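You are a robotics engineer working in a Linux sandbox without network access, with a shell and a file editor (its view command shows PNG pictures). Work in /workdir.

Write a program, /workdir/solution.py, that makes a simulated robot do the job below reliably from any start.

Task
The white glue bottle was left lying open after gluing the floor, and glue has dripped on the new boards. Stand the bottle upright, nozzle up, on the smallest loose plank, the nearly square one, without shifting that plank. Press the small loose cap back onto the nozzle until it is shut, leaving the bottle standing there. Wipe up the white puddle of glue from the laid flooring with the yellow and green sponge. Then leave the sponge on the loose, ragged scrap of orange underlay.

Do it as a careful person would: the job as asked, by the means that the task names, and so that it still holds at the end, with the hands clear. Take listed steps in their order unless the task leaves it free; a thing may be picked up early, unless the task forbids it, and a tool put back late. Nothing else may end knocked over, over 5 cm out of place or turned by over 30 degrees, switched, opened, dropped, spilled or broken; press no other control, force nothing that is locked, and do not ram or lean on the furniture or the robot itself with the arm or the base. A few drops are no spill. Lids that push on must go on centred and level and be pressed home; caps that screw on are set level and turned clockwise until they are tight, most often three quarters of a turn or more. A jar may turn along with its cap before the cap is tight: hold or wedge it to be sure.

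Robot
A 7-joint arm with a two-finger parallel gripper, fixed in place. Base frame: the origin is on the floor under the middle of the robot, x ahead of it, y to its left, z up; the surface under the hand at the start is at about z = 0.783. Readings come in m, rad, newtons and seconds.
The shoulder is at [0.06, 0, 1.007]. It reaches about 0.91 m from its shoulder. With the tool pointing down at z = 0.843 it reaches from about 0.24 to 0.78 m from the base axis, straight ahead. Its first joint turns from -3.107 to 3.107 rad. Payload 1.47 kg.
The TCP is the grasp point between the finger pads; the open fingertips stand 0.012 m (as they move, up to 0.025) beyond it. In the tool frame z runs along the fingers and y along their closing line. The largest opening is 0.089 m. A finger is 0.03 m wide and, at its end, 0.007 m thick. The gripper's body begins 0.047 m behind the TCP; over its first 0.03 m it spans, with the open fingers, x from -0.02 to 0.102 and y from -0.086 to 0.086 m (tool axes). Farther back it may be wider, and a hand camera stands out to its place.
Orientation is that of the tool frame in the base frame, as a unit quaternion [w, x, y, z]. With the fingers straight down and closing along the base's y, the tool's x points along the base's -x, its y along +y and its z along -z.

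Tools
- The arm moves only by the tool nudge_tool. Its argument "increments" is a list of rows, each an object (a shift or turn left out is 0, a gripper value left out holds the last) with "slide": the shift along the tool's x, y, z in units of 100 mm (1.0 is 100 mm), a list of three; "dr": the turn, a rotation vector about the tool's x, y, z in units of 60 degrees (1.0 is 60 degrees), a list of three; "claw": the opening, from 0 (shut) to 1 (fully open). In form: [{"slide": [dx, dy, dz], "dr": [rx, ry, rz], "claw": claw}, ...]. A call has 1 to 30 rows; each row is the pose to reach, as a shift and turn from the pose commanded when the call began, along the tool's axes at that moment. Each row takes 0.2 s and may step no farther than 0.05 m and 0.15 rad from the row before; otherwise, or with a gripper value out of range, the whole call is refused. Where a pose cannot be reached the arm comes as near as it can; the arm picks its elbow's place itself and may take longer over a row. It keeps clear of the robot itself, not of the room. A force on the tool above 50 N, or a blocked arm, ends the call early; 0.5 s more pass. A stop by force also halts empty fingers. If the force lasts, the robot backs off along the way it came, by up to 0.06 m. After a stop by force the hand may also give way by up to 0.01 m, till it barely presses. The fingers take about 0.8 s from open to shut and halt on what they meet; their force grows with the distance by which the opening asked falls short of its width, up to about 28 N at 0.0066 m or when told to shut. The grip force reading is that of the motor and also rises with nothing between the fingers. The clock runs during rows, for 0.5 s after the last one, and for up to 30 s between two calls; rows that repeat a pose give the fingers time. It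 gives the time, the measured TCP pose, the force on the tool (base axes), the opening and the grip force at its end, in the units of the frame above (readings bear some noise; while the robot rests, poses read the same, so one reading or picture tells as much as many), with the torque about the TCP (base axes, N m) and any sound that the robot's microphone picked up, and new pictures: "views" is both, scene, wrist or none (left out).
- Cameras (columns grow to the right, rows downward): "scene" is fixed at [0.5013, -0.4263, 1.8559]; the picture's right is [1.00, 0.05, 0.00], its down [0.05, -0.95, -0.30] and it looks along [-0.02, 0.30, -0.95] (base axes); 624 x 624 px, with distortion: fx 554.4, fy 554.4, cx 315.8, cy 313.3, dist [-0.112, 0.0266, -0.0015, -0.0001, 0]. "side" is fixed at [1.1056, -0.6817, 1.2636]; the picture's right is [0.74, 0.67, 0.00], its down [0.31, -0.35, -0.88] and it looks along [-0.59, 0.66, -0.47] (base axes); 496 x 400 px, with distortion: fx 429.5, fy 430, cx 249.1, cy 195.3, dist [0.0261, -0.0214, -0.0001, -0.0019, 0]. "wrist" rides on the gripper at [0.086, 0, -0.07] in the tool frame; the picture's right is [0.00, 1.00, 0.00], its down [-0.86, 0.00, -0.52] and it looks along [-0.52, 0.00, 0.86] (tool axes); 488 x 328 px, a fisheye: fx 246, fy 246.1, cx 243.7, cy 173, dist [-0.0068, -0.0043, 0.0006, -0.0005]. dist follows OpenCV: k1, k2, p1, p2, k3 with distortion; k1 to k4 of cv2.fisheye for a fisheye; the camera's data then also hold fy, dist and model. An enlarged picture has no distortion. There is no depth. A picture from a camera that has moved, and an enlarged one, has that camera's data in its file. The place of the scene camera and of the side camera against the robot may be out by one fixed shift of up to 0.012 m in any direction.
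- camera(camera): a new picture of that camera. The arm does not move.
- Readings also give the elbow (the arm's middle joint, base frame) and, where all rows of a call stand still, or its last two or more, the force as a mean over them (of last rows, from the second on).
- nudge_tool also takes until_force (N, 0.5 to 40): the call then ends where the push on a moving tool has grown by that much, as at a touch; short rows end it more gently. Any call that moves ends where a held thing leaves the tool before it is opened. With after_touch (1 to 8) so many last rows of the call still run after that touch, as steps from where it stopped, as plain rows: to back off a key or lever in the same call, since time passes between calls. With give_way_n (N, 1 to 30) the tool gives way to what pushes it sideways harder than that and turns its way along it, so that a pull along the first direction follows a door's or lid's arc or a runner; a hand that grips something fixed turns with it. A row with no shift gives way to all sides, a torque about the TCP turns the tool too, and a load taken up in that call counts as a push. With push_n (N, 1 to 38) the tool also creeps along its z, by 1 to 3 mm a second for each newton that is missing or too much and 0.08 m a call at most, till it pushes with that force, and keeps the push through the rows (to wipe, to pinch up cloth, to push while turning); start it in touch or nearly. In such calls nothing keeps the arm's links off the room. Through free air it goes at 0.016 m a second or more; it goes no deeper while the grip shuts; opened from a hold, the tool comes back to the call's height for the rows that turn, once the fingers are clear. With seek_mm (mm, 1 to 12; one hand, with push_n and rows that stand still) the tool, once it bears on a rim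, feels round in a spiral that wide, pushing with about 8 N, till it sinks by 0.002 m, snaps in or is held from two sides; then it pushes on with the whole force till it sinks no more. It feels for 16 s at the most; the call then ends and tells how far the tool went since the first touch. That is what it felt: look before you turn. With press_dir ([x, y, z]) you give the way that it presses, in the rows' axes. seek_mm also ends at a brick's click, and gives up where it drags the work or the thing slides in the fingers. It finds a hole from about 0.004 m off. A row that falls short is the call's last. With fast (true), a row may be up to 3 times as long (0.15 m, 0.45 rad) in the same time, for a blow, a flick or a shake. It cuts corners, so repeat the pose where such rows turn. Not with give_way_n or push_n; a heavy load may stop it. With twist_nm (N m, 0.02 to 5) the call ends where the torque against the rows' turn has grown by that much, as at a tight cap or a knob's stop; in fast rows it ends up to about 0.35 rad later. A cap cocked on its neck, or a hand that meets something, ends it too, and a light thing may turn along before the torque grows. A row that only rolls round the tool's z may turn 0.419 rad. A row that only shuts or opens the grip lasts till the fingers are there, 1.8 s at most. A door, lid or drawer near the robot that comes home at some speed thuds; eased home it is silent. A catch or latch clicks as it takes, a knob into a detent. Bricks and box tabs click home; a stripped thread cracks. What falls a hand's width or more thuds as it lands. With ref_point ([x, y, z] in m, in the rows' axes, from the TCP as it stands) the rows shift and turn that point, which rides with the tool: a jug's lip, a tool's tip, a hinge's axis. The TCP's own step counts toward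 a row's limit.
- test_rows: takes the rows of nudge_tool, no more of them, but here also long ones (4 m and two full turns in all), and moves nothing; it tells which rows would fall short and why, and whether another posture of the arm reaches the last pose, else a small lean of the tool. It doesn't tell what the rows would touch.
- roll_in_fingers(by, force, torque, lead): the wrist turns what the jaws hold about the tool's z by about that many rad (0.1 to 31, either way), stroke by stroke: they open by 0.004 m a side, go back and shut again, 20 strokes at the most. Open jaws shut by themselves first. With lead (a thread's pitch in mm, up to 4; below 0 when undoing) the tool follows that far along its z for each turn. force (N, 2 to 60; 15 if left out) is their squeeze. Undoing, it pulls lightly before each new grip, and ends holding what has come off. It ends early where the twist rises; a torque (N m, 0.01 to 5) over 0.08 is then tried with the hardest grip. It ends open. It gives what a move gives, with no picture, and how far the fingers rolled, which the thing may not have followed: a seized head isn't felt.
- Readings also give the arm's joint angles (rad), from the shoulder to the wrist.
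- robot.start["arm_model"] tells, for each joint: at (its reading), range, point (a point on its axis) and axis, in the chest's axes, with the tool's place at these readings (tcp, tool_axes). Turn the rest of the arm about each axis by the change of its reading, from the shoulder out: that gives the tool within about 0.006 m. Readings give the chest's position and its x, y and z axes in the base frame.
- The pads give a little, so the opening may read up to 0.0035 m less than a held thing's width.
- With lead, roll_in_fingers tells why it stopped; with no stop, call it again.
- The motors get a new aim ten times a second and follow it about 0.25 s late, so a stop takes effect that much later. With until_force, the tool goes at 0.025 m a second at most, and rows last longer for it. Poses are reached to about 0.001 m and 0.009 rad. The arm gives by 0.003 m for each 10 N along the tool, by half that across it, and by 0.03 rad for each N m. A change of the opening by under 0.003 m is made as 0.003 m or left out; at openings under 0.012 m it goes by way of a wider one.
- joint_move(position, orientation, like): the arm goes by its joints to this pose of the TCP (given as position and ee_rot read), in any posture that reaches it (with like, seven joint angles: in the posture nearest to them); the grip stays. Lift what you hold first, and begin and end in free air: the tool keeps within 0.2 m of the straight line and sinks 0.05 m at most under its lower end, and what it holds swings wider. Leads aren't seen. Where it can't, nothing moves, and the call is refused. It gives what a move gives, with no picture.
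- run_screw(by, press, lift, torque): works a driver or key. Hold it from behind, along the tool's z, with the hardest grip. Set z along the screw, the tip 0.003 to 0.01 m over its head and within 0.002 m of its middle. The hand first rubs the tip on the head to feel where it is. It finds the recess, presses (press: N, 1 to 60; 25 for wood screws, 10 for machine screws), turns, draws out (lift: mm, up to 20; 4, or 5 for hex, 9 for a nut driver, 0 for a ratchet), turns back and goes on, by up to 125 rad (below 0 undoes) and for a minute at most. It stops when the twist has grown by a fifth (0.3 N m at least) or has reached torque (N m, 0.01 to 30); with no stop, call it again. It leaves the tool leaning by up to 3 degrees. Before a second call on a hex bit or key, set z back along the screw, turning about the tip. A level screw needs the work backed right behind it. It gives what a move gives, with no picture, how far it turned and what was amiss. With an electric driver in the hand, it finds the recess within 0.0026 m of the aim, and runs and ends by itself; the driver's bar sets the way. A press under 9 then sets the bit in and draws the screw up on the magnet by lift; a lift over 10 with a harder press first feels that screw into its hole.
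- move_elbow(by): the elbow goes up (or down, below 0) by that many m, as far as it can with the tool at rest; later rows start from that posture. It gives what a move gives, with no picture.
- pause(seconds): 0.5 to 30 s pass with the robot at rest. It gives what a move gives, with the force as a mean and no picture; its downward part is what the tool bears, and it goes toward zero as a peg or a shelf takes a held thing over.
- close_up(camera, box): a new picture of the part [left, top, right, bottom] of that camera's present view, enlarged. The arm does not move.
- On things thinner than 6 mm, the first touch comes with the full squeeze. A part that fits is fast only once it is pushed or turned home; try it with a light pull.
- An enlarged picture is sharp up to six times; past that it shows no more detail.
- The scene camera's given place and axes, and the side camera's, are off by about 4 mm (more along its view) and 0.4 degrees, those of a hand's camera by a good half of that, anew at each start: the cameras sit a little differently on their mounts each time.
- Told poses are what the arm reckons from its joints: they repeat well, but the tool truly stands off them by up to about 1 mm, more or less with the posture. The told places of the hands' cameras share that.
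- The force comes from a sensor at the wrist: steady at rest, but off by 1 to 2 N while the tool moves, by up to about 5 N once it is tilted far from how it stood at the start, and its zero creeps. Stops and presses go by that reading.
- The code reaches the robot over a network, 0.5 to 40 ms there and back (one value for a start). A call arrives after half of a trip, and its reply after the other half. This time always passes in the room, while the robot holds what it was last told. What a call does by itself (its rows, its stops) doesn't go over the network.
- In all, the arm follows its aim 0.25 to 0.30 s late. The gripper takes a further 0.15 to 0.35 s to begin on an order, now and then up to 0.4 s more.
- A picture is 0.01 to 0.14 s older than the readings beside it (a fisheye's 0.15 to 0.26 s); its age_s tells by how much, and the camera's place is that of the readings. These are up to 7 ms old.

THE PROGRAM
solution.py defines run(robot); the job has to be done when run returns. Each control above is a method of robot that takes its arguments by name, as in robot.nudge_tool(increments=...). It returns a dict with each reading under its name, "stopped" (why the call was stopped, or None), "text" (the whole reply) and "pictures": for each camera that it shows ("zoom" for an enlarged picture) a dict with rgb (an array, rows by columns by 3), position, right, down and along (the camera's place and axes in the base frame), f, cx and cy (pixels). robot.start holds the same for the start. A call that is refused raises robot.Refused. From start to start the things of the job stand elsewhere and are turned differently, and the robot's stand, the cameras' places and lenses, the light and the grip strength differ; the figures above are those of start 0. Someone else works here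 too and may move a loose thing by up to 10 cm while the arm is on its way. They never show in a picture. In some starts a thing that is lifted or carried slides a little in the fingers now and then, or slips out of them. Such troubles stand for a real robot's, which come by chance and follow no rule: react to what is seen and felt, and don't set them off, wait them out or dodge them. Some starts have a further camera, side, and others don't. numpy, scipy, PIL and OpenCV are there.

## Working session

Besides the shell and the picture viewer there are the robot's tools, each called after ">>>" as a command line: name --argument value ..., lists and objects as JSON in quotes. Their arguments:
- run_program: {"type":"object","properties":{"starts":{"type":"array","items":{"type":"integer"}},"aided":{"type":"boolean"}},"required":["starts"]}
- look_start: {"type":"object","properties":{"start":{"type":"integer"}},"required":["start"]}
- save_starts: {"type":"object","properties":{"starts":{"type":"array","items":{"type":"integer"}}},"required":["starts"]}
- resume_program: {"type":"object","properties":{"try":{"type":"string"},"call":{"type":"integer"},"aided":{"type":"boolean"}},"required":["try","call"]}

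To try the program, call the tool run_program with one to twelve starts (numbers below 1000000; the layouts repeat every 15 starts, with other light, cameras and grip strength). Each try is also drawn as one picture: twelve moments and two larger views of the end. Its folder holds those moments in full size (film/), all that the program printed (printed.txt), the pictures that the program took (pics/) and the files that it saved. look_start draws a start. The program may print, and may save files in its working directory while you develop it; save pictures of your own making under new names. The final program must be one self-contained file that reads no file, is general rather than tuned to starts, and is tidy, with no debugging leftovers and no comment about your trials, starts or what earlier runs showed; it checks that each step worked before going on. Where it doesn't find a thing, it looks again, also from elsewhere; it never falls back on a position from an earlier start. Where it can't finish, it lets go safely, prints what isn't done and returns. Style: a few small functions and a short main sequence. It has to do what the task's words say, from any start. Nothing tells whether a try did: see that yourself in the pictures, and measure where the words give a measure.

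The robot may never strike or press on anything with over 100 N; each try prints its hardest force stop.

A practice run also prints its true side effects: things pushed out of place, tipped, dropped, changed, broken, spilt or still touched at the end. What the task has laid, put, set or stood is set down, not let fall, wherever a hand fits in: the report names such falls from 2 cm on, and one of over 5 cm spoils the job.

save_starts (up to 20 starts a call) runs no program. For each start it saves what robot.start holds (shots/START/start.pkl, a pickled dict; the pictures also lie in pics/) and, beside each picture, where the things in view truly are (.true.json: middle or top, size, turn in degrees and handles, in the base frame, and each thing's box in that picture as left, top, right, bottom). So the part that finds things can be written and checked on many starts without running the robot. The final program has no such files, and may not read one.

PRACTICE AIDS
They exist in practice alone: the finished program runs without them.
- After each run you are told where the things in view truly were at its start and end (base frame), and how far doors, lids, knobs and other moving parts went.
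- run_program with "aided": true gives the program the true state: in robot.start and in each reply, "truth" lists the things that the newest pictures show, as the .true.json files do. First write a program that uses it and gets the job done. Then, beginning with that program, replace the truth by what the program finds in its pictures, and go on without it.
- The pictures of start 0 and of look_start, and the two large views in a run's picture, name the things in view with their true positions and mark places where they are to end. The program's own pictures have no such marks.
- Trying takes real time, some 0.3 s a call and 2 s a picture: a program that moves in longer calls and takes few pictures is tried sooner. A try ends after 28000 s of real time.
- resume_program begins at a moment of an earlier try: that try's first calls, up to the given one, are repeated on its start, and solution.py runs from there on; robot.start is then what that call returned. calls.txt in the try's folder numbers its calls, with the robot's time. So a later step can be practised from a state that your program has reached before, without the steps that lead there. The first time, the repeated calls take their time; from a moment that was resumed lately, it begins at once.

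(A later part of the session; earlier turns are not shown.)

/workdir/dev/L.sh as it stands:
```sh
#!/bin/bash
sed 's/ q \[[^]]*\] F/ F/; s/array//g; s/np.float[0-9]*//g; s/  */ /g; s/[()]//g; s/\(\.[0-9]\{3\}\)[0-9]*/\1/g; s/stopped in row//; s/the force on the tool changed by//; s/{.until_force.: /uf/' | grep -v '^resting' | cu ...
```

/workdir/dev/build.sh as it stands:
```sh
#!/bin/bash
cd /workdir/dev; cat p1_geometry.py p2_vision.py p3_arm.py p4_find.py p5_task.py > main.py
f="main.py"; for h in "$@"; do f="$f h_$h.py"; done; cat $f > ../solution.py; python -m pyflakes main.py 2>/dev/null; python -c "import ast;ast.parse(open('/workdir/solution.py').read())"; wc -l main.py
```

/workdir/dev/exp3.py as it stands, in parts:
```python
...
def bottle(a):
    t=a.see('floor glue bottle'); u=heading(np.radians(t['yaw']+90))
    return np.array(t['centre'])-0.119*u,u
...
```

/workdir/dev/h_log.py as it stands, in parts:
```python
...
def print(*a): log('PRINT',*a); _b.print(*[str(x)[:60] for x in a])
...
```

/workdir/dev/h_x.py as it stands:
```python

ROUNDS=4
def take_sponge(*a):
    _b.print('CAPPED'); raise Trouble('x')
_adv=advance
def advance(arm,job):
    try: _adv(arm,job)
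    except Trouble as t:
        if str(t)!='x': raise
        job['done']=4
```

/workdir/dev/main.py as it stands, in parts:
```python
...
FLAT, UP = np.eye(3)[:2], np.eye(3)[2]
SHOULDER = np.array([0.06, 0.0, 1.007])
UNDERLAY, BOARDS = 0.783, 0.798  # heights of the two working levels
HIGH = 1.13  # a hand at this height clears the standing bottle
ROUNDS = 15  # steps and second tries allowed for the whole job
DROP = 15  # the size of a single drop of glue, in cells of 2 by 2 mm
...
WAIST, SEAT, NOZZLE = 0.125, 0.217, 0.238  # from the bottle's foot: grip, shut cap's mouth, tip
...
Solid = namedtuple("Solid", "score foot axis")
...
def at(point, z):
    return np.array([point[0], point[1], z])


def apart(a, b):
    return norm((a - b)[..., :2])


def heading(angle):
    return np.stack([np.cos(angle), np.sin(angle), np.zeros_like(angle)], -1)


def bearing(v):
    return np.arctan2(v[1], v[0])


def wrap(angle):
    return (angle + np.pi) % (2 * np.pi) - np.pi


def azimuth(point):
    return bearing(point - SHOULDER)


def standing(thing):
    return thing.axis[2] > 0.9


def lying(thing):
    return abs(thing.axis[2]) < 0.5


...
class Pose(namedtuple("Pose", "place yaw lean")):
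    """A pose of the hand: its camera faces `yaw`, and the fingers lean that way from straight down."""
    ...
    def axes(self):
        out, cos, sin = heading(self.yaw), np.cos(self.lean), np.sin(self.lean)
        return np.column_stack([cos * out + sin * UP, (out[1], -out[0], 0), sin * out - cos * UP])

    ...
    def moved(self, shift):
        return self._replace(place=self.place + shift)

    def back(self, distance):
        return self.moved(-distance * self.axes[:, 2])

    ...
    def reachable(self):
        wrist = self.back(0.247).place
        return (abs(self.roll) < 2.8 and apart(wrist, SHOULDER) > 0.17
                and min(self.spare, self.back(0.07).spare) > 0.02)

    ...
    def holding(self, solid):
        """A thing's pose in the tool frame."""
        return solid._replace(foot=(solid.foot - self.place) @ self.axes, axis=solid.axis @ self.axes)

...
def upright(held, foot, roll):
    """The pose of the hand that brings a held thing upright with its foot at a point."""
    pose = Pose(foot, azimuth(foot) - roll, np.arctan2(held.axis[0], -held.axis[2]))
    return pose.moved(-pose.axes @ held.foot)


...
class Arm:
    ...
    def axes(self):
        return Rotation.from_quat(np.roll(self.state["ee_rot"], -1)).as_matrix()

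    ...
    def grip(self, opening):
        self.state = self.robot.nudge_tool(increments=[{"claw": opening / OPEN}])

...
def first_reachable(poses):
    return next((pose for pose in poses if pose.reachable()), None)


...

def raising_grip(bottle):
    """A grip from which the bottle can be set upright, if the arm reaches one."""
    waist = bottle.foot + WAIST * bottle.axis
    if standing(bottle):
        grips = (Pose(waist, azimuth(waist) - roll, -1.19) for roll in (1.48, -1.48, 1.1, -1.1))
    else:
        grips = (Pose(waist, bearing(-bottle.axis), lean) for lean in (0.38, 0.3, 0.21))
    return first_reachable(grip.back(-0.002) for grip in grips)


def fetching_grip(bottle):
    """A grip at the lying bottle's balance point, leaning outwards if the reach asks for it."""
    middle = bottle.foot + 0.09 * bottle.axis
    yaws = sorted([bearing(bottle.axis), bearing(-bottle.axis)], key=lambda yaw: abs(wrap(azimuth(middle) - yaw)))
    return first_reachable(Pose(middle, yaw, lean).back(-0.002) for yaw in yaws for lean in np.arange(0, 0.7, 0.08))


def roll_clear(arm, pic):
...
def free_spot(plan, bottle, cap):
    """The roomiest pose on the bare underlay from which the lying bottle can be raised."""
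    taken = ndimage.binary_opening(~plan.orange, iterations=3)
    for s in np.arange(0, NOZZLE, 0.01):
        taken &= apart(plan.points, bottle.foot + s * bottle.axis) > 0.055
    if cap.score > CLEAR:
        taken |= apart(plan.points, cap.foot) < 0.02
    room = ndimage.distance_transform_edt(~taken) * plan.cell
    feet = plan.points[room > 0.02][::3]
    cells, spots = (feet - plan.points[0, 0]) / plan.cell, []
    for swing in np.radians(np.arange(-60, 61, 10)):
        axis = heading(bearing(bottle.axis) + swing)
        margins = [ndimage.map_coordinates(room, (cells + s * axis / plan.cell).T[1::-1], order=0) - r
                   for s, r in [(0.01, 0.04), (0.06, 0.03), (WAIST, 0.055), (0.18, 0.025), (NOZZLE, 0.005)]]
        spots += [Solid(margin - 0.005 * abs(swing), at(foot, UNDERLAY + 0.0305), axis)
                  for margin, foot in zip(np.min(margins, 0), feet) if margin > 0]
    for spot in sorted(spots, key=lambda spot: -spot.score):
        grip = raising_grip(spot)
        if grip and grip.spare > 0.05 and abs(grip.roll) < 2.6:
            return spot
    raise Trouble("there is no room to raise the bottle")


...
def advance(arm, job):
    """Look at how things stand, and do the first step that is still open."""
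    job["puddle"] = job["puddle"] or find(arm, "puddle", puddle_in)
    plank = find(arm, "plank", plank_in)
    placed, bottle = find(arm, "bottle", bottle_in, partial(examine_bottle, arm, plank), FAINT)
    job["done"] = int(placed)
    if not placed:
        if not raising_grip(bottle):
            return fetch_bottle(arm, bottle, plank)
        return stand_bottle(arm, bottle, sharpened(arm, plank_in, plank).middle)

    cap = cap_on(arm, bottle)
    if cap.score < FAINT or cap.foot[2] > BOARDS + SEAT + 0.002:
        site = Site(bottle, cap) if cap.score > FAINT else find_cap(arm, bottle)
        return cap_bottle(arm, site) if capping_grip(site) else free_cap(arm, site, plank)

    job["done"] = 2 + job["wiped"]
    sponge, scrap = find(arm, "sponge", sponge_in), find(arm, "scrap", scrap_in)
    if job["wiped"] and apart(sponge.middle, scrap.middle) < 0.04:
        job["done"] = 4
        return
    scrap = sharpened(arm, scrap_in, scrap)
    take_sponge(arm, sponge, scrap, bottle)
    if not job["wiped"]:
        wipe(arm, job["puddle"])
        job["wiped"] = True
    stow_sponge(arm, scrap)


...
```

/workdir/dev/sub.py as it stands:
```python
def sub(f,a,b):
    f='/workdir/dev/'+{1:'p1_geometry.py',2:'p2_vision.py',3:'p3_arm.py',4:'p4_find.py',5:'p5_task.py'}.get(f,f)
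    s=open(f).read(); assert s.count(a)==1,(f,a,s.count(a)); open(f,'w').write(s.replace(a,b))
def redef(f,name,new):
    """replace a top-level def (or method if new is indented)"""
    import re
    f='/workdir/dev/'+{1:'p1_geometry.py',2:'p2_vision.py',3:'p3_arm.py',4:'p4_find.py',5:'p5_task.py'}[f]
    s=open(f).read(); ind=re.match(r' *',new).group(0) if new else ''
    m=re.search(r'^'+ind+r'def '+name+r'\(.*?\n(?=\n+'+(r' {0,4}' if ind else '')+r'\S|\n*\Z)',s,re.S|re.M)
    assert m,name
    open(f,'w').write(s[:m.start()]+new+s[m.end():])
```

```bash
cd /workdir; for s in 2014 2020 2019 2017; do echo == $s; cat runs/039_start$s/log.txt | dev/L.sh 150 | awk '/0\.0[56][0-9]* [0-9.]+ |PRINT|in_hand|bottle_near|bottle_in |free_spot|stopped|the force/' | head -70; done
```

```text
== 2014
bottle_in [19s] 0.66, [0.640, 0.140, 0.813], [0.955, 0.294, 0. ] err [ 4. -2.9 0.5] tilt 90
bottle_near [32s] 0.59, [0.639, 0.144, 0.786], [0.943, 0.291, 0.154] err [ 2. 1.3 -8.6] tilt 90
free_spot [39s] 0.04, [0.524 , 0.196 , 0.813], [ 0.921, -0.387, 0. ] 
bottle_near [56s] 0.66, [0.633, 0.143, 0.810], [0.956, 0.292, 0.005] err [-2.3 0.1 -1.6] tilt 90
 29 nudge 47.0 [0.720, 0.169, 0.809] F [0.5, 0.4, 0.0] 0.059 21.7 
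 30 nudge 48.4 [0.720, 0.169, 0.844] F [0.0, 0.2, -4.3] 0.059 21.6 
PRINT Looking again: the fingers lost their hold
bottle_in [93s] 0.62, [0.542, 0.172, 0.828], [ 0.917, -0.397, 0. ] err [ -0.6 -10.9 15.5] tilt 90
bottle_near [103s] 0.62, [0.544, 0.183, 0.804], [ 0.910, -0.383, 0.153] err [0.7 1.8 9.6] tilt 90
bottle_near [122s] 0.6, [0.540, 0.183, 0.814], [ 0.918, -0.395, -0.005] err [-2.3 0.3 0.8] tilt 90
 67 nudge 107.3 [0.654, 0.134, 0.811] F [0.1, -0.4, 0.3] 0.059 21.6 
 68 nudge 108.7 [0.655, 0.134, 0.846] F [0.0, 0.4, -4.6] 0.059 21.6 
PRINT Looking again: the fingers lost their hold
bottle_in [148s] 0.66, [0.558, 0.150, 0.828], [ 0.612, -0.790, 0. ] err [ 0.3 -9.3 15.5] tilt 90
bottle_near [157s] 0.62, [0.561 , 0.161, 0.816], [ 0.616, -0.787, 0.001] err [3.4 1.7 3.3] tilt 90
bottle_near [178s] 0.65, [0.559, 0.160, 0.815], [ 0.614, -0.788, -0.000] err [1.4 0.9 2.4] tilt 90
 100 nudge 165.6 [0.635, 0.063, 0.813] F [-0.2, 0.0, 0.7] 0.060 21.8 
 101 nudge 167.0 [0.635, 0.063, 0.847] F [0.0, 0.3, -4.7] 0.060 21.9 
 102 nudge 172.0 [0.560, 0.158, 0.973] F [0.0, 0.1, -3.8] 0.060 22.1 
bottle_in_hand [190s] 0.41, [ 0.114, -0. , 0.047], [-0.936, -0.001, -0.350] err [ 0.4 -2.5 5.4] tilt 3
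 104 nudge 174.1 [0.560, 0.161, 0.941] F [-0.2, 0.0, -3.8] 0.060 21.7 uf3} 
 106 nudge 176.2 [0.559, 0.161, 0.971] F [-0.3, 0.1, -4.1] 0.060 21.6 uf3} 
 107 nudge 182.8 [0.413, 0.149, 0.972] F [-0.1, 0.1, -3.7] 0.060 21.3 uf3} 
 108 nudge 184.6 [0.384, 0.145, 0.971] F [-0.2, 0.1, -3.8] 0.060 22.2 uf3} 
bottle_in_hand [200s] 0.49, [ 0.111, -0. , 0.053], [-0.906, -0.001, -0.422] err [-0.1 0.6 5.4] tilt 4
 110 nudge 185.5 [0.385, 0.143, 0.971] F [-0.2, 0.1, -3.9] 0.060 22.0 
 111 nudge 188.8 [0.386, 0.142, 0.927] F [-0.5, 0.1, -3.0] 0.060 22.6 uf4}  14: the force on the tool changed b 
bottle_in [226s] 0.59, [0.391, 0.14 , 0.798 ], [0., 0., 1.] err [ 4.5 -2. 0. ] tilt 0
PRINT The job is done.
== 2020
bottle_in [22s] 0.66, [0.592, 0.093, 0.828], [0.955, 0.293, 0. ] err [ 6.2 0.5 15.5] tilt 90
bottle_near [36s] 0.57, [0.586, 0.093, 0.813], [ 0.956, 0.293 , -0.000] err [0.3 0.4 0. ] tilt 90
free_spot [43s] 0.04, [0.491 , 0.034 , 0.813], [0.681, 0.731, 0. ] 
bottle_near [54s] 0.67, [0.584, 0.092, 0.813 ], [0.957, 0.289, 0.000] err [-1.7 -1.1 0.1] tilt 90
 29 nudge 48.1 [0.670, 0.118, 0.811] F [0.9, -0.3, -0.3] 0.059 25.7 
 30 nudge 49.4 [0.670, 0.118, 0.845] F [0.2, -0.4, -4.8] 0.059 26.1 
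 31 nudge 51.2 [0.553, 0.099, 0.845] F [0.2, -0.5, -4.7] 0.059 25.8 
 32 nudge 53.9 [0.553, 0.1, 0.811] F [-0.1, -0.4, -3.3] 0.059 26.1 uf4}  11: the force on the tool changed b 
bottle_in [78s] 0.67, [0.500, 0.036, 0.828], [0.676, 0.736, 0. ] err [ 6.7 1. 15.5] tilt 90
bottle_near [85s] 0.6, [0.497, 0.035, 0.827], [ 0.652, 0.741, -0.157] err [ 0.9 1. -4.4] tilt 90
bottle_near [104s] 0.63, [0.493, 0.034, 0.815], [ 0.677, 0.735, -0.003] err [-0.2 -0.7 2.4] tilt 90
 62 nudge 100.0 [0.576, 0.125, 0.813] F [0.4, 0.3, 0.1] 0.059 26.1 
 63 nudge 101.3 [0.577, 0.125, 0.847] F [0.3, -0.2, -4.5] 0.059 26.0 
PRINT Looking again: the fingers lost their hold
bottle_in [138s] 0.6, [0.506, 0.037, 0.813], [0.015, 0.999, 0. ] err [ 1.7 -1.1 -19.5] tilt 80
bottle_near [148s] 0.62, [0.503, 0.041 , 0.805], [0.029 , 0.986 , 0.164] err [ 0.3 0.3 -7.8] tilt 80
bottle_near [165s] 0.68, [0.503, 0.039 , 0.814], [0.035, 0.985, 0.168] err [ 1. -1.8 1.3] tilt 80
 100 nudge 159.1 [0.508, 0.161, 0.833] F [-0.2, -0.1, 2.8] 0.060 25.1 
 101 nudge 160.4 [0.508, 0.161, 0.868] F [-2.3, 0.0, 3.3] 0.058 2.8 
PRINT Looking again: the fingers lost their hold
bottle_in [195s] 0.71, [0.492, 0.104, 0.783 ], [0., 0., 1.] err [3.7 1.2 0. ] tilt 0
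bottle_near [213s] 0.57, [0.490, 0.101, 0.783 ], [0., 0., 1.] err [ 1.2 -1.4 0. ] tilt 0
 137 nudge 210.0 [0.489, 0.103, 0.907] F [0.3, -1.8, -0.8] 0.060 26.0 
 138 nudge 211.3 [0.489, 0.103, 0.941] F [0.3, -2.1, -5.3] 0.060 25.7 
 139 nudge 212.3 [0.489, 0.103, 0.971] F [0.0, -1.7, -5.5] 0.060 26.1 
bottle_in_hand [221s] 0.48, [0.116, 0. , 0.043], [-0.938, 0. , -0.345] err [ 0.4 -0. -0.6] tilt 0
 141 nudge 214.2 [0.491, 0.099, 0.943] F [0.5, -1.9, -5.6] 0.060 26.2 uf3} 
 143 nudge 216.0 [0.49, 0.101, 0.972] F [-0.3, -1.6, -5.8] 0.060 25.1 uf3} 
 144 nudge 222.5 [0.342, 0.089, 0.972] F [0.2, -2.1, -5.5] 0.060 25.4 uf3} 
 145 nudge 223.5 [0.332, 0.088, 0.972] F [-0.1, -2.0, -5.4] 0.060 25.4 uf3} 
bottle_in_hand [230s] 0.51, [0.115, 0. , 0.047], [-0.923, 0. , -0.383] err [ 1.2 -0.5 -1. ] tilt 2
 147 nudge 224.4 [0.331, 0.089, 0.972] F [-0.2, -1.6, -5.5] 0.060 25.7 
 148 nudge 228.0 [0.331, 0.090, 0.922] F [0.3, -1.8, -4.5] 0.060 25.3 uf4}  15: the force on the tool changed b 
bottle_in [248s] 0.73, [0.334, 0.089, 0.798 ], [0., 0., 1.] err [3.8 0.7 0. ] tilt 0
PRINT The job is done.
== 2019
bottle_in [18s] 0.69, [0.631, 0.397, 0.828], [0.956, 0.290, 0. ] err [-5.1 4.3 15.5] tilt 90
bottle_near [34s] 0.55, [0.636, 0.392, 0.813], [ 0.954 , 0.299, -0.005] err [ 0.3 0.6 -0.2] tilt 90
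free_spot [56s] 0.02, [0.509 , 0.427 , 0.813], [ 0.736, -0.676, 0. ] 
bottle_near [66s] 0.71, [0.635, 0.393, 0.814], [0.956, 0.291, 0. ] err [-0.4 0.2 1.1] tilt 90
 31 nudge 53.7 [0.722, 0.419, 0.812] F [0.3, -0.2, 1.3] 0.059 27.4 
 32 nudge 55.8 [0.723, 0.419, 0.850] F [2.2, 0.8, 2.4] 0.054 27.5 
PRINT Looking again: the fingers lost their hold
bottle_in [91s] 0.69, [0.629, 0.405, 0.828], [0.953, 0.300, 0. ] err [-6.2 4.2 15.5] tilt 90
bottle_near [101s] 0.57, [0.634, 0.399, 0.812], [ 0.950, 0.310, -0.012 ] err [-1.5 -0.9 -2. ] tilt 90
free_spot [116s] 0.02, [0.509 , 0.427 , 0.813], [ 0.744 , -0.668, 0. ] 
bottle_near [125s] 0.71, [0.634, 0.401, 0.818], [ 0.954, 0.299, -0.000] err [-0.6 0.1 5.3] tilt 90
 66 nudge 109.8 [0.721, 0.428, 0.816] F [0.6, -0.2, 0.2] 0.060 27.6 
 67 nudge 111.2 [0.722, 0.428, 0.851] F [0.5, 0.0, -4.3] 0.060 27.0 
PRINT Looking again: the fingers lost their hold
bottle_in [152s] 0.64, [0.522, 0.429, 0.828], [ 0.808, -0.587, 0. ] err [-5.5 4.5 15.5] tilt 90
bottle_near [163s] 0.59, [0.527, 0.424, 0.822], [ 0.812, -0.583, -0.000] err [-0.3 -0.1 9.2] tilt 90
free_spot [174s] 0.04, [0.62 , 0.46 , 0.813], [ 0.247, -0.969, 0. ] 
bottle_near [186s] 0.66, [0.524, 0.425, 0.812], [ 0.811, -0.584, 0.013] err [-3. 0.9 0.7] tilt 90
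 100 nudge 167.2 [0.597, 0.373, 0.811] F [0.4, 0.1, 0.4] 0.060 27.6 
 101 nudge 168.6 [0.597, 0.373, 0.846] F [0.4, 0.2, -4.5] 0.060 27.4 
 102 nudge 170.7 [0.643, 0.373, 0.845] F [0.4, 0.1, -4.6] 0.060 27.0 
 103 nudge 173.4 [0.642, 0.373, 0.811] F [0.5, 0.1, -2.5] 0.060 27.8 uf4}  11: the force on the tool changed b 
bottle_in [212s] 0.69, [0.617, 0.463, 0.828], [ 0.240, -0.970, 0. ] err [-5.5 5.2 15.5] tilt 90
bottle_near [221s] 0.55, [0.622, 0.457, 0.821], [ 0.240, -0.970, 0.000] err [-0.7 -0.6 8.1] tilt 90
bottle_near [239s] 0.65, [0.622, 0.459, 0.814], [ 0.239, -0.971 , 0.001] err [-0.6 0.5 1.6] tilt 90
 133 nudge 224.5 [0.652, 0.338, 0.812] F [0.8, 0.2, -0.2] 0.06 28.4 
 134 nudge 225.8 [0.652, 0.338, 0.847] F [0.5, 0.0, -5.1] 0.06 28.2 
 135 nudge 227.9 [0.659, 0.358, 0.911] F [0.7, 0.0, -4.4] 0.06 27.5 {'out of reach, approached as far as the arm can': 'row 7 row 7: the arm is stretc
PRINT Looking again: a pose was out of reach
 136 nudge 228.8 [0.658, 0.356, 0.922] F [0.6, 0.1, -4.0] 0.06 28.0 {'out of reach, approached as far as the arm can': 'row 1 row 1: the arm is stretc
bottle_in [266s] 0.68, [0.650, 0.468, 0.813], [ 0.352, -0.935, 0. ] err [-1.7 4. 0.5] tilt 90
bottle_near [275s] 0.6, [0.650, 0.463, 0.813], [ 0.357, -0.934 , -0.000] err [-0.9 -0.5 0.9] tilt 90
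free_spot [284s] 0.04, [0.602 , 0.463 , 0.813], [ 0.357, -0.934 , 0. ] 
PRINT Looking again: the bottle is out of reach
bottle_in [298s] 0.68, [0.650, 0.468, 0.813], [ 0.352, -0.935, 0. ] err [-1.8 4.1 0.5] tilt 90
bottle_near [305s] 0.56, [0.650, 0.464, 0.814 ], [ 0.356, -0.934, 0.001 ] err [-1.1 0.1 1.1] tilt 90
free_spot [313s] 0.04, [0.599 , 0.463 , 0.813], [ 0.356, -0.934, 0. ] 
PRINT Looking again: the bottle is out of reach
bottle_in [326s] 0.68, [0.649, 0.468, 0.813], [ 0.354, -0.935, 0. ] err [-1.9 4.2 0.5] tilt 90
bottle_near [334s] 0.58, [0.654, 0.466 , 0.815], [ 0.352, -0.935, 0.004] err [2.2 1.7 3.5] tilt 90
free_spot [342s] 0.05, [0.677 , 0.457 , 0.813], [ 0.011, -0.999, 0. ] 
PRINT Looking again: the bottle is out of reach
bottle_in [355s] 0.68, [0.650, 0.468, 0.813], [ 0.352, -0.935, 0. ] err [-1.9 4.1 0.5] tilt 90
bottle_near [363s] 0.56, [0.650, 0.463, 0.814], [ 0.355, -0.934, 0.000] err [-1.2 -0.8 1.6] tilt 90
free_spot [371s] 0.04, [0.605 , 0.46 , 0.813], [ 0.355, -0.934, 0. ] 
PRINT Looking again: the bottle is out of reach
bottle_in [385s] 0.69, [0.65 , 0.468, 0.813], [ 0.353, -0.935, 0. ] err [-1.9 4.1 0.5] tilt 90
bottle_near [393s] 0.58, [0.654, 0.466, 0.816], [ 0.350, -0.936, 0.002] err [2.4 2.3 3.5] tilt 90
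free_spot [403s] 0.05, [0.698 , 0.463 , 0.813], [-0.164, -0.986, 0. ] 
PRINT Looking again: the bottle is out of reach
PRINT Not done: standing the bottle on the plank; shutting the cap; wiping up the glue; leaving the sponge on the scrap
== 2017
bottle_in [21s] 0.67, [0.680, 0.092 , 0.813], [0.956, 0.292 , 0. ] err [-5.6 -1.2 0.5] tilt 90
bottle_near [38s] 0.58, [0.690, 0.095, 0.781 ], [0.944, 0.293, 0.147] err [ 3.2 2.7 -14.5] tilt 90
free_spot [45s] 0.03, [0.587 , 0.034 , 0.813], [0.678, 0.734, 0. ] 
bottle_near [56s] 0.65, [0.682, 0.093 , 0.810], [0.956, 0.292, 0.002] err [-3.9 -0.2 -2.6] tilt 90
 29 nudge 48.3 [0.768, 0.119, 0.807] F [-1.1, 0.1, 0.0] 0.059 28.3 
 30 nudge 49.8 [0.768, 0.119, 0.842] F [-0.2, 0.5, -4.5] 0.059 27.8 
 31 nudge 51.8 [0.648, 0.099, 0.842] F [-0.4, -0.2, -4.8] 0.059 28.0 
 32 nudge 54.6 [0.648, 0.099, 0.808] F [-0.6, -0.1, -2.2] 0.059 27.7 uf4}  10: the force on the tool changed b 
bottle_in [81s] 0.7, [0.584, 0.034, 0.813], [0.678, 0.734, 0. ] err [-5.3 -0.9 0.5] tilt 90
bottle_near [90s] 0.62, [0.589 , 0.036, 0.796], [0.671, 0.722, 0.165] err [-2.1 -0.9 3.4] tilt 90
bottle_near [106s] 0.63, [0.587, 0.033, 0.813], [0.677, 0.735, 0.001] err [-2.5 -1.8 0.4] tilt 90
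 62 nudge 102.7 [0.672, 0.125, 0.811] F [-0.8, 0.0, -0.1] 0.059 28.1 
 63 nudge 104.1 [0.672, 0.124, 0.846] F [-0.5, 0.2, -4.7] 0.059 28.3 
 64 nudge 108.8 [0.588, 0.036, 0.972] F [-0.3, 0.0, -4.5] 0.059 27.4 
bottle_in_hand [118s] 0.43, [ 0.122, -0.000, 0.022 ], [-0.984, -0.000, -0.177] err [ 0.4 1.8 -3.9] tilt 1
 66 nudge 110.9 [0.589, 0.032, 0.942] F [-0.2, 0.0, -4.5] 0.059 27.5 uf3} 
 68 nudge 112.9 [0.588, 0.032, 0.972] F [-0.3, -0.1, -4.9] 0.059 27.9 uf3} 
 69 nudge 119.5 [0.448, 0.081, 0.972] F [-0.4, -0.1, -4.8] 0.059 27.5 uf3} 
 70 nudge 120.8 [0.428, 0.088, 0.972] F [0.0, 0.1, -4.9] 0.059 27.9 uf3} 
bottle_in_hand [128s] 0.45, [ 0.122, -0.000, 0.021], [-0.985, -0.000, -0.171 ] err [-0.4 1.5 -4.2] tilt 1
 72 nudge 121.7 [0.43, 0.087, 0.972] F [-0.1, -0.2, -4.6] 0.059 27.5 
 73 nudge 125.4 [0.429, 0.087, 0.919] F [-0.3, -0.2, -4.3] 0.059 28.2 uf4}  16: the force on the tool changed b 
bottle_in [159s] 0.62, [0.422, 0.088, 0.798 ], [0., 0., 1.] err [-6.1 -0.7 0. ] tilt 0
PRINT The job is done.
```

View /workdir/runs/039_start2019/film.png

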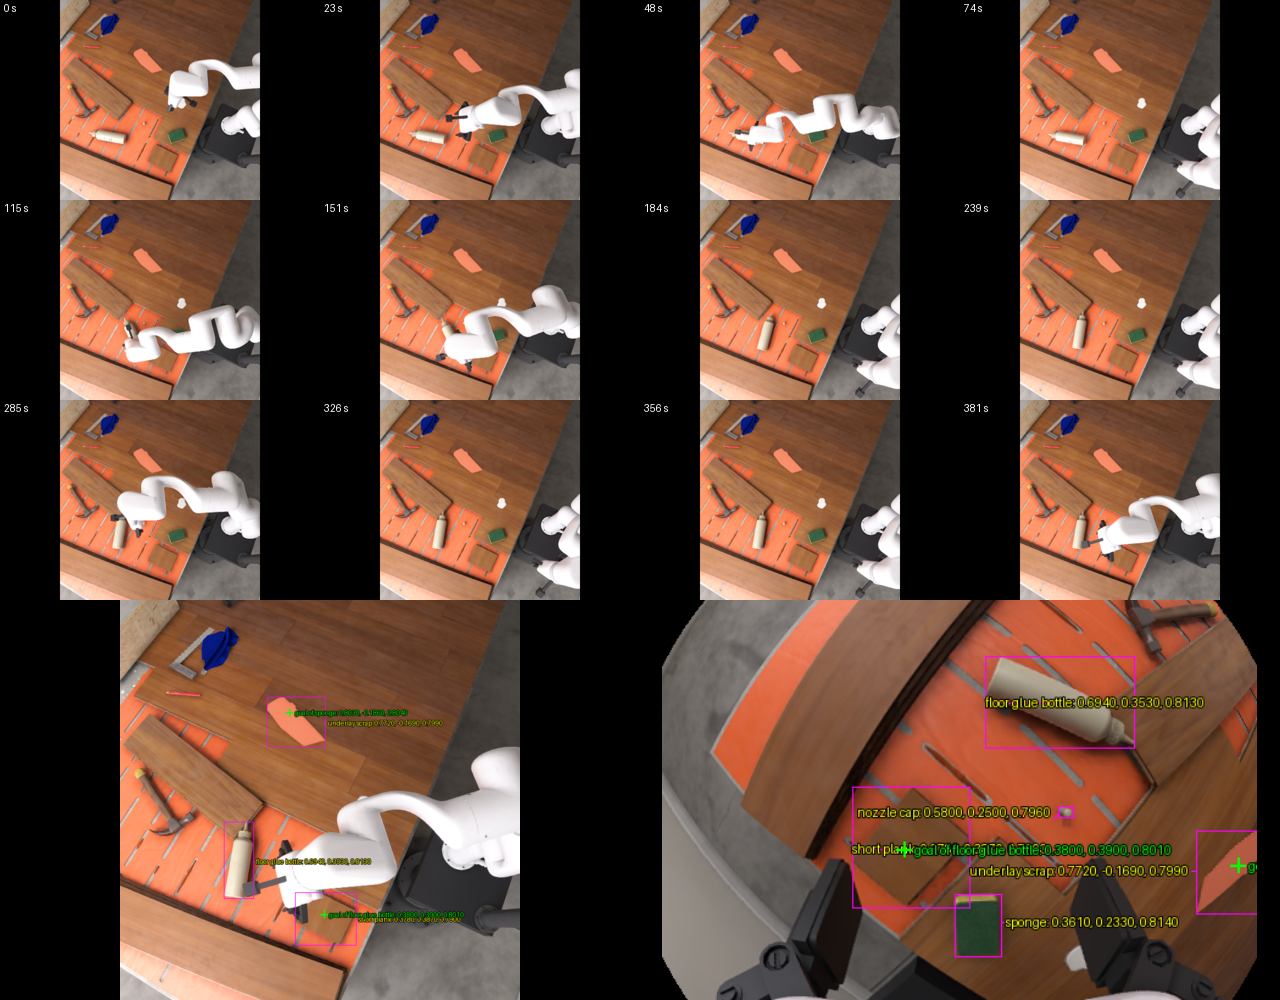

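```bash
cd /workdir; cat > dev/t_reach.py <<'E'
exec(open('/workdir/dev/main.py').read())
np.set_printoptions(precision=3,suppress=True,linewidth=200)
def path(start,goal,pivot):
    swing = wrap(goal.yaw - start.yaw)
    if abs(swing) > 0.3: swing = azimuth(goal.place) - goal.roll - azimuth(start.place) + start.roll
    first, last = start.place + start.axes @ pivot, goal.place + goal.axes @ pivot
    P=[Pose(first + t * (last - first), start.yaw + t * swing, start.lean + t * (goal.lean - start.lean)) for t in np.linspace(0,1,11)]
    return [p.moved(-p.axes@pivot) for p in P]
print('rel angle:',*[f'{a:>17d}' for a in range(0,181,30)])
for r in np.arange(0.3,0.75,0.04):
    row=[]
    for a in range(0,181,30):
        b=Solid(1,np.array([0.06+r,0,0.8135]),heading(np.radians(a)))
        g=raising_grip(b)
        if not g: row.append(' '*16+'-'); continue
        held=g.holding(b); up=upright(held,at(b.foot,BOARDS+.05),np.copysign(1.48,g.roll))
        s=[p.spare for p in path(g.moved(.035*UP),up,held.foot)]
        row.append(f'{s[0]*1000:4.0f}{min(s)*1000:4.0f}{s[-1]*1000:4.0f}{up.back(.07).spare*1000:4.0f}{"y" if up.reachable() else "n"}')
    print(f'{r:.2f}      ',*row)
E
python dev/t_reach.py; grep -h free_spot runs/0[23]*/log.txt | sed 's/array//g; s/[(),]/ /g; s/\[/ /g; s/\]/ /g' | awk '{print $3, sqrt(($4-0.06)^2+$5^2)}' | sort -k2 -n | awk '{printf "%s/%.2f ", $1,$2}' | fold -w 200
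```

```text
rel angle:                 0                30                60                90               120               150               180
0.30                       -  211 211 307 251y  262 262 307 251y  342 307 307 251y  443 307 307 251y  528 302 302 246y                 -
0.34                       -  173 173 277 225y  226 226 277 225y  310 277 277 225y  416 277 277 225y  524 277 277 225y                 -
0.38                       -  134 134 245 196y  190 190 245 196y  278 245 245 196y  385 245 245 196y  493 244 245 196y  527 228 243 194y
0.42                       -   95  95 212 166y  154 154 212 166y  244 212 212 166y  353 212 212 166y  459 210 212 166y  509 197 212 166y
0.46                       -   57  57 179 135y  117 117 179 135y  209 179 179 135y  319 179 179 135y  423 175 179 135y  471 161 179 135y
0.50                       -   57  57 140  98y   79  79 144 102y  173 144 144 102y  285 144 144 102y  387 139 144 102y  432 124 144 102y
0.54                       -                 -   55  55 106  67y  137 108 108  69y  249 108 108  69y  349 102 108  69y  392  87 108  69y
0.58                       -                 -                 -  100  72  72  35y  212  72  72  35y  311  66  72  35y  353  50  72  35y
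0.62                       -                 -                 -   63  35  35  -0n  175  35  35  -0n  273  28  35  -0n  313  12  35  -0n
0.66                       -                 -                 -   36  -5  -5 -39n  138  -2  -2 -36n  234 -10  -2 -36n  273 -26  -2 -36n
0.70                       -                 -                 -                 -  100 -39 -39 -71n  195 -48 -39 -71n  233 -64 -39 -71n
0.74                       -                 -                 -                 -   62 -77 -77-108n  156 -87 -77-108n  194-103 -77-108n
0.03/0.42 0.03/0.42 0.03/0.43 0.03/0.43 0.03/0.43 0.03/0.43 0.03/0.43 0.03/0.43 0.04/0.43 0.04/0.43 0.04/0.43 0.03/0.43 0.04/0.43 0.04/0.43 0.03/0.43 0.03/0.43 0.04/0.43 0.03/0.44 0.03/0.44 0.03/0.44 
0.03/0.44 0.03/0.45 0.04/0.45 0.04/0.46 0.04/0.46 0.04/0.46 0.04/0.47 0.03/0.47 0.03/0.47 0.04/0.47 0.04/0.47 0.03/0.48 0.04/0.48 0.04/0.48 0.03/0.48 0.03/0.48 0.03/0.48 0.03/0.48 0.04/0.48 0.03/0.48 
0.03/0.48 0.03/0.48 0.03/0.48 0.04/0.48 0.03/0.48 0.04/0.49 0.04/0.49 0.03/0.49 0.03/0.49 0.03/0.49 0.04/0.49 0.04/0.50 0.04/0.50 0.05/0.50 0.03/0.50 0.04/0.50 0.05/0.50 0.03/0.50 0.03/0.50 0.04/0.50 
0.04/0.50 0.04/0.50 0.04/0.50 0.04/0.50 0.04/0.50 0.04/0.50 0.04/0.51 0.04/0.51 0.04/0.51 0.04/0.51 0.03/0.52 0.04/0.52 0.04/0.52 0.04/0.52 0.04/0.52 0.03/0.53 0.03/0.53 0.04/0.53 0.03/0.53 0.03/0.53 
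0.03/0.53 0.03/0.53 0.03/0.53 0.03/0.53 0.03/0.53 0.03/0.53 0.03/0.53 0.04/0.57 0.03/0.58 0.03/0.58 0.04/0.58 0.03/0.58 0.03/0.58 0.03/0.59 0.02/0.62 0.02/0.62 0.01/0.62 0.02/0.62 0.02/0.62 0.01/0.62 
0.02/0.62 0.04/0.71 0.04/0.71 0.04/0.71 0.04/0.72 0.05/0.77 0.05/0.79 
```

```bash
cd /workdir/dev; python - <<'E'
from sub import *
sub(1,'''ROUNDS = 15''','''REACH = 0.635  # how far from the shoulder the bottle can be raised about its foot
ROUNDS = 15''')
redef(5,'raising_grip','''def raising_grip(bottle):
    """A grip from which the bottle can be set upright, if the arm reaches one."""
    waist, grips = bottle.foot + WAIST * bottle.axis, []
    if standing(bottle):
        grips = [Pose(waist, azimuth(waist) - roll, -1.19) for roll in (1.48, -1.48, 1.1, -1.1)]
    elif apart(bottle.foot, SHOULDER) < REACH:
        grips = [Pose(waist, bearing(-bottle.axis), lean) for lean in (0.38, 0.3, 0.21)]
    return first_reachable(grip.back(-0.002) for grip in grips)
''')
redef(5,'fetching_grip','''def fetching_grip(bottle):
    """A grip at the lying bottle's balance point, leaning outwards and askew if the reach asks for it."""
    middle = bottle.foot + 0.09 * bottle.axis
    yaws = sorted([bearing(bottle.axis), bearing(-bottle.axis)], key=lambda yaw: abs(wrap(azimuth(middle) - yaw)))
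    return first_reachable(Pose(middle, yaw + askew, lean).back(-0.002)
                           for askew, yaw, lean in product((0, 0.3, -0.3), yaws, np.arange(0, 0.7, 0.08)))
''')
sub(5,'''    feet = plan.points[room > 0.02][::3]''','''    feet = plan.points[(room > 0.02) & (apart(plan.points, SHOULDER) < REACH - 0.01)][::3]''')
sub(5,'''        if not raising_grip(bottle):''','''        if lying(bottle) and not raising_grip(bottle):''')
E
./build.sh log x; cd ..; python - <<'E'
exec(open('/workdir/dev/main.py').read())
print('fetch grip, by distance of the balance point and angle to the radial')
for r in np.arange(0.66,0.84,0.02):
    print(f'{r:.2f}',*[ 'y' if fetching_grip(Solid(1,np.array([0.06+r,0,0.8135])-.09*heading(np.radians(a)),heading(np.radians(a)))) else '-' for a in range(0,181,10)])
E
grep -l "lost their hold" runs/*/printed.txt | sed 's/.*start//; s/\/.*//' | sort -n | uniq -c | awk '{printf "%s(%s) ",$2,$1}'; echo; for f in runs/0[123]*/printed.txt; do n=$(grep -c "lost their hold" $f); [ $n -gt 1 ] && echo -n "$(echo $f | cut -d/ -f2):$n "; done
```

```text
1090 main.py
fetch grip, by distance of the balance point and angle to the radial
0.66 y y y y y y y y y y y y y y y y y y y
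0.68 y y y y y y y y y y y y y y y y y y y
0.70 y y y y y y y y y y y y y y y y y y y
0.72 y y y y y y y y y y y y y y y y y y y
0.74 y y y y y y y y y - y y y y y y y y y
0.76 y y y y y y y y - - - y y y y y y y y
0.78 y y y y y y y y - - - y y y y y y y y
0.80 y y y y y y - - - - - - - y y y y y y
0.82 y y y y y - - - - - - - - - y y y y y
0(1) 108(1) 109(2) 111(1) 112(1) 115(1) 116(2) 118(1) 121(1) 125(1) 128(1) 142(1) 143(1) 144(1) 145(1) 149(1) 150(1) 152(1) 154(1) 155(1) 156(1) 157(1) 158(1) 159(1) 160(1) 161(1) 162(1) 164(1) 165(1) 166(1) 167(1) 168(1) 169(1) 170(1) 171(1) 172(2) 173(1) 174(1) 175(3) 176(1) 177(1) 178(1) 179(1) 180(1) 181(2) 182(1) 183(1) 184(1) 185(2) 186(3) 188(1) 189(1) 190(1) 191(2) 192(1) 193(1) 194(1) 195(1) 196(1) 197(1) 198(1) 199(1) 200(1) 201(1) 202(1) 203(1) 204(1) 205(1) 1002(1) 1007(1) 1008(1) 2014(2) 2015(2) 2019(1) 2020(1) 
016_start109:2 016_start118:2 024_start175:2 024_start176:2 024_start180:2 025_start175:2 029_start175:2 029_start194:4 029_start196:3 029_start197:2 032_start186:2 034_start198:4 034_start199:5 037_start2014:2 039_start2014:2 039_start2019:2 039_start2020:2 
```

```bash
cd /workdir/dev; sed -i 's/^ROUNDS=4/ROUNDS=11/' h_x.py; ./build.sh log x
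```

```text
1090 main.py
```

>>> run_program --starts '[109,118,194,196,2014,2015,2019,2020,1002,1008,116,175]' --aided true

```text
start 109: the program ran to its end; ended at 256 s after 179 calls; force stops 0; side effects: sponge was laid on the spill, not wiped over it; picture: runs/040_start109/film.png
truly, at the start (base frame, m): floor glue bottle middle [0.75, 0.178, 0.813], turned -73.0 degrees; short plank middle [0.378, 0.137, 0.79], turned 0.0 degrees; sponge middle [0.332, -0.01, 0.814]; underlay scrap middle [0.704, -0.385, 0.799], turned -25.0 degrees; nozzle cap middle [0.58, 0.0, 0.796], turned -90.0 degrees
truly, at the end (base frame, m): floor glue bottle middle [0.38, 0.14, 0.917], turned -152.0 degrees; short plank middle [0.378, 0.137, 0.79], turned 0.0 degrees; sponge middle [0.332, -0.01, 0.814]; underlay scrap middle [0.704, -0.385, 0.799], turned -25.0 degrees
CAPPED
The job is done.
real 490s

start 118: the program ran to its end; ended at 388 s after 288 calls; force stops 0; side effects: sponge was laid on the spill, not wiped over it; picture: runs/040_start118/film.png
truly, at the start (base frame, m): floor glue bottle middle [0.75, 0.078, 0.813], turned -73.0 degrees; short plank middle [0.378, 0.037, 0.79], turned 0.0 degrees; sponge middle [0.38, -0.146, 0.814]; underlay scrap middle [0.663, -0.438, 0.799], turned 173.0 degrees; nozzle cap middle [0.58, -0.1, 0.796], turned -90.0 degrees
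truly, at the end (base frame, m): floor glue bottle middle [0.38, 0.041, 0.917], turned 13.0 degrees; short plank middle [0.378, 0.038, 0.79], turned 0.0 degrees; sponge middle [0.38, -0.146, 0.814]; underlay scrap middle [0.663, -0.438, 0.799], turned 173.0 degrees; nozzle cap middle [0.38, 0.041, 1.028], turned -70.0 degrees
Looking again: the bottle slid down in the fingers
Looking again: the fingers lost their hold
CAPPED
The job is done.
real 605s

start 194: the program ran to its end; ended at 285 s after 191 calls; force stops 0; side effects: sponge was laid on the spill, not wiped over it; picture: runs/040_start194/film.png
truly, at the start (base frame, m): floor glue bottle middle [0.8, 0.078, 0.813], turned -73.0 degrees; short plank middle [0.428, 0.037, 0.79], turned 0.0 degrees; sponge middle [0.342, -0.304, 0.814]; underlay scrap middle [0.667, -0.448, 0.799], turned 9.0 degrees
truly, at the end (base frame, m): floor glue bottle middle [0.431, 0.04, 0.917], turned 20.0 degrees; short plank middle [0.428, 0.037, 0.79], turned 0.0 degrees; sponge middle [0.342, -0.304, 0.814]; underlay scrap middle [0.667, -0.448, 0.799], turned 9.0 degrees; nozzle cap middle [0.431, 0.04, 1.028], turned -73.0 degrees
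CAPPED
The job is done.
real 545s

start 196: the program ran to its end; ended at 233 s after 167 calls; force stops 0; side effects: sponge was laid on the spill, not wiped over it; picture: runs/040_start196/film.png
truly, at the start (base frame, m): floor glue bottle middle [0.75, 0.178, 0.813], turned -73.0 degrees; short plank middle [0.378, 0.137, 0.79], turned 0.0 degrees; sponge middle [0.383, -0.022, 0.814]; underlay scrap middle [0.605, -0.461, 0.799], turned 61.0 degrees; nozzle cap middle [0.58, 0.0, 0.796], turned -90.0 degrees
truly, at the end (base frame, m): floor glue bottle middle [0.38, 0.14, 0.917], turned -152.0 degrees; short plank middle [0.378, 0.137, 0.79], turned 0.0 degrees; sponge middle [0.383, -0.022, 0.814]; underlay scrap middle [0.605, -0.461, 0.799], turned 61.0 degrees
CAPPED
The job is done.
real 416s

start 2014: the program ran to its end; ended at 258 s after 173 calls; force stops 0; side effects: sponge was laid on the spill, not wiped over it; picture: runs/040_start2014/film.png
truly, at the start (base frame, m): floor glue bottle middle [0.75, 0.178, 0.813], turned -73.0 degrees; short plank middle [0.378, 0.137, 0.79], turned 0.0 degrees; sponge middle [0.332, -0.01, 0.814]; underlay scrap middle [0.704, -0.385, 0.799], turned -25.0 degrees; nozzle cap middle [0.58, 0.0, 0.796], turned -90.0 degrees
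truly, at the end (base frame, m): floor glue bottle middle [0.385, 0.138, 0.917], turned -153.0 degrees; short plank middle [0.378, 0.137, 0.79], turned 0.0 degrees; sponge middle [0.332, -0.01, 0.814]; underlay scrap middle [0.704, -0.385, 0.799], turned -25.0 degrees
CAPPED
The job is done.
real 499s

start 2015: the program ran to its end; ended at 293 s after 198 calls; force stops 0; side effects: sponge was laid on the spill, not wiped over it; picture: runs/040_start2015/film.png
truly, at the start (base frame, m): floor glue bottle middle [0.7, 0.278, 0.813], turned -73.0 degrees; short plank middle [0.328, 0.237, 0.79], turned 0.0 degrees; sponge middle [0.274, 0.077, 0.814]; underlay scrap middle [0.641, -0.357, 0.799], turned -130.0 degrees; nozzle cap middle [0.53, 0.1, 0.796], turned -90.0 degrees
truly, at the end (base frame, m): floor glue bottle middle [0.33, 0.242, 0.917], turned -135.0 degrees; short plank middle [0.328, 0.237, 0.79], turned 0.0 degrees; sponge middle [0.274, 0.077, 0.814]; underlay scrap middle [0.641, -0.357, 0.799], turned -130.0 degrees
Looking again: the fingers lost their hold
CAPPED
The job is done.
real 508s

start 2019: the program ran to its end; ended at 275 s after 202 calls; force stops 0; side effects: sponge was laid on the spill, not wiped over it; picture: runs/040_start2019/film.png
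truly, at the start (base frame, m): floor glue bottle middle [0.75, 0.428, 0.813], turned -73.0 degrees; short plank middle [0.378, 0.387, 0.79], turned 0.0 degrees; sponge middle [0.361, 0.233, 0.814]; underlay scrap middle [0.772, -0.169, 0.799], turned -161.0 degrees; nozzle cap middle [0.58, 0.25, 0.796], turned -90.0 degrees
truly, at the end (base frame, m): floor glue bottle middle [0.376, 0.386, 0.917], turned -125.0 degrees; short plank middle [0.378, 0.387, 0.79], turned 0.0 degrees; sponge middle [0.361, 0.233, 0.814]; underlay scrap middle [0.772, -0.169, 0.799], turned -161.0 degrees
CAPPED
The job is done.
real 509s

start 2020: the program ran to its end; ended at 218 s after 154 calls; force stops 0; side effects: sponge was laid on the spill, not wiped over it; picture: runs/040_start2020/film.png
truly, at the start (base frame, m): floor glue bottle middle [0.7, 0.128, 0.813], turned -73.0 degrees; short plank middle [0.328, 0.087, 0.79], turned 0.0 degrees; sponge middle [0.251, -0.057, 0.814]; underlay scrap middle [0.621, -0.417, 0.799], turned 175.0 degrees; nozzle cap middle [0.53, -0.05, 0.796], turned -90.0 degrees
truly, at the end (base frame, m): floor glue bottle middle [0.33, 0.088, 0.917], turned -157.0 degrees; short plank middle [0.328, 0.087, 0.79], turned 0.0 degrees; sponge middle [0.251, -0.057, 0.814]; underlay scrap middle [0.621, -0.417, 0.799], turned 175.0 degrees
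CAPPED
The job is done.
real 385s

start 1002: the program ran to its end; ended at 308 s after 205 calls; force stops 0; side effects: sponge was laid on the spill, not wiped over it; picture: runs/040_start1002/film.png
truly, at the start (base frame, m): floor glue bottle middle [0.75, 0.078, 0.813], turned -73.0 degrees; short plank middle [0.378, 0.037, 0.79], turned 0.0 degrees; sponge middle [0.335, -0.092, 0.814]; underlay scrap middle [0.607, -0.456, 0.799], turned -6.0 degrees; nozzle cap middle [0.58, -0.1, 0.796], turned -90.0 degrees
truly, at the end (base frame, m): floor glue bottle middle [0.377, 0.042, 0.917], turned 4.0 degrees; short plank middle [0.378, 0.037, 0.79], turned 0.0 degrees; sponge middle [0.335, -0.092, 0.814]; underlay scrap middle [0.607, -0.456, 0.799], turned -6.0 degrees; nozzle cap middle [0.377, 0.042, 1.028], turned -59.0 degrees
Looking again: the fingers lost their hold
Looking again: the fingers lost their hold
CAPPED
The job is done.
real 541s

start 1008: the program ran to its end; ended at 291 s after 209 calls; force stops 0; side effects: sponge was laid on the spill, not wiped over it; picture: runs/040_start1008/film.png
truly, at the start (base frame, m): floor glue bottle middle [0.7, 0.128, 0.813], turned -73.0 degrees; short plank middle [0.328, 0.087, 0.79], turned 0.0 degrees; sponge middle [0.347, -0.067, 0.814]; underlay scrap middle [0.559, -0.489, 0.799], turned -107.0 degrees; nozzle cap middle [0.53, -0.05, 0.796], turned -90.0 degrees
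truly, at the end (base frame, m): floor glue bottle middle [0.33, 0.09, 0.917], turned -157.0 degrees; short plank middle [0.328, 0.087, 0.79], turned 0.0 degrees; sponge middle [0.347, -0.067, 0.814]; underlay scrap middle [0.559, -0.489, 0.799], turned -107.0 degrees
Looking again: the fingers lost their hold
Looking again: the fingers lost their hold
CAPPED
The job is done.
real 504s

start 116: the program ran to its end; ended at 244 s after 172 calls; force stops 0; side effects: sponge was laid on the spill, not wiped over it; picture: runs/040_start116/film.png
truly, at the start (base frame, m): floor glue bottle middle [0.7, 0.078, 0.813], turned -73.0 degrees; short plank middle [0.328, 0.037, 0.79], turned 0.0 degrees; sponge middle [0.337, -0.115, 0.814]; underlay scrap middle [0.57, -0.579, 0.799], turned -101.0 degrees; nozzle cap middle [0.53, -0.1, 0.796], turned -90.0 degrees
truly, at the end (base frame, m): floor glue bottle middle [0.329, 0.04, 0.917], turned 22.0 degrees; short plank middle [0.328, 0.037, 0.79], turned 0.0 degrees; sponge middle [0.337, -0.115, 0.814]; underlay scrap middle [0.57, -0.579, 0.799], turned -101.0 degrees
CAPPED
The job is done.
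real 465s

start 175: the program ran to its end; ended at 248 s after 172 calls; force stops 0; side effects: sponge was laid on the spill, not wiped over it; picture: runs/040_start175/film.png
truly, at the start (base frame, m): floor glue bottle middle [0.7, 0.128, 0.813], turned -73.0 degrees; short plank middle [0.328, 0.087, 0.79], turned 0.0 degrees; sponge middle [0.251, -0.057, 0.814]; underlay scrap middle [0.621, -0.416, 0.799], turned 175.0 degrees; nozzle cap middle [0.53, -0.05, 0.796], turned -90.0 degrees
truly, at the end (base frame, m): floor glue bottle middle [0.333, 0.088, 0.917], turned 33.0 degrees; short plank middle [0.328, 0.088, 0.79], turned 0.0 degrees; sponge middle [0.251, -0.057, 0.814]; underlay scrap middle [0.621, -0.416, 0.799], turned 175.0 degrees
CAPPED
The job is done.
real 491s
```

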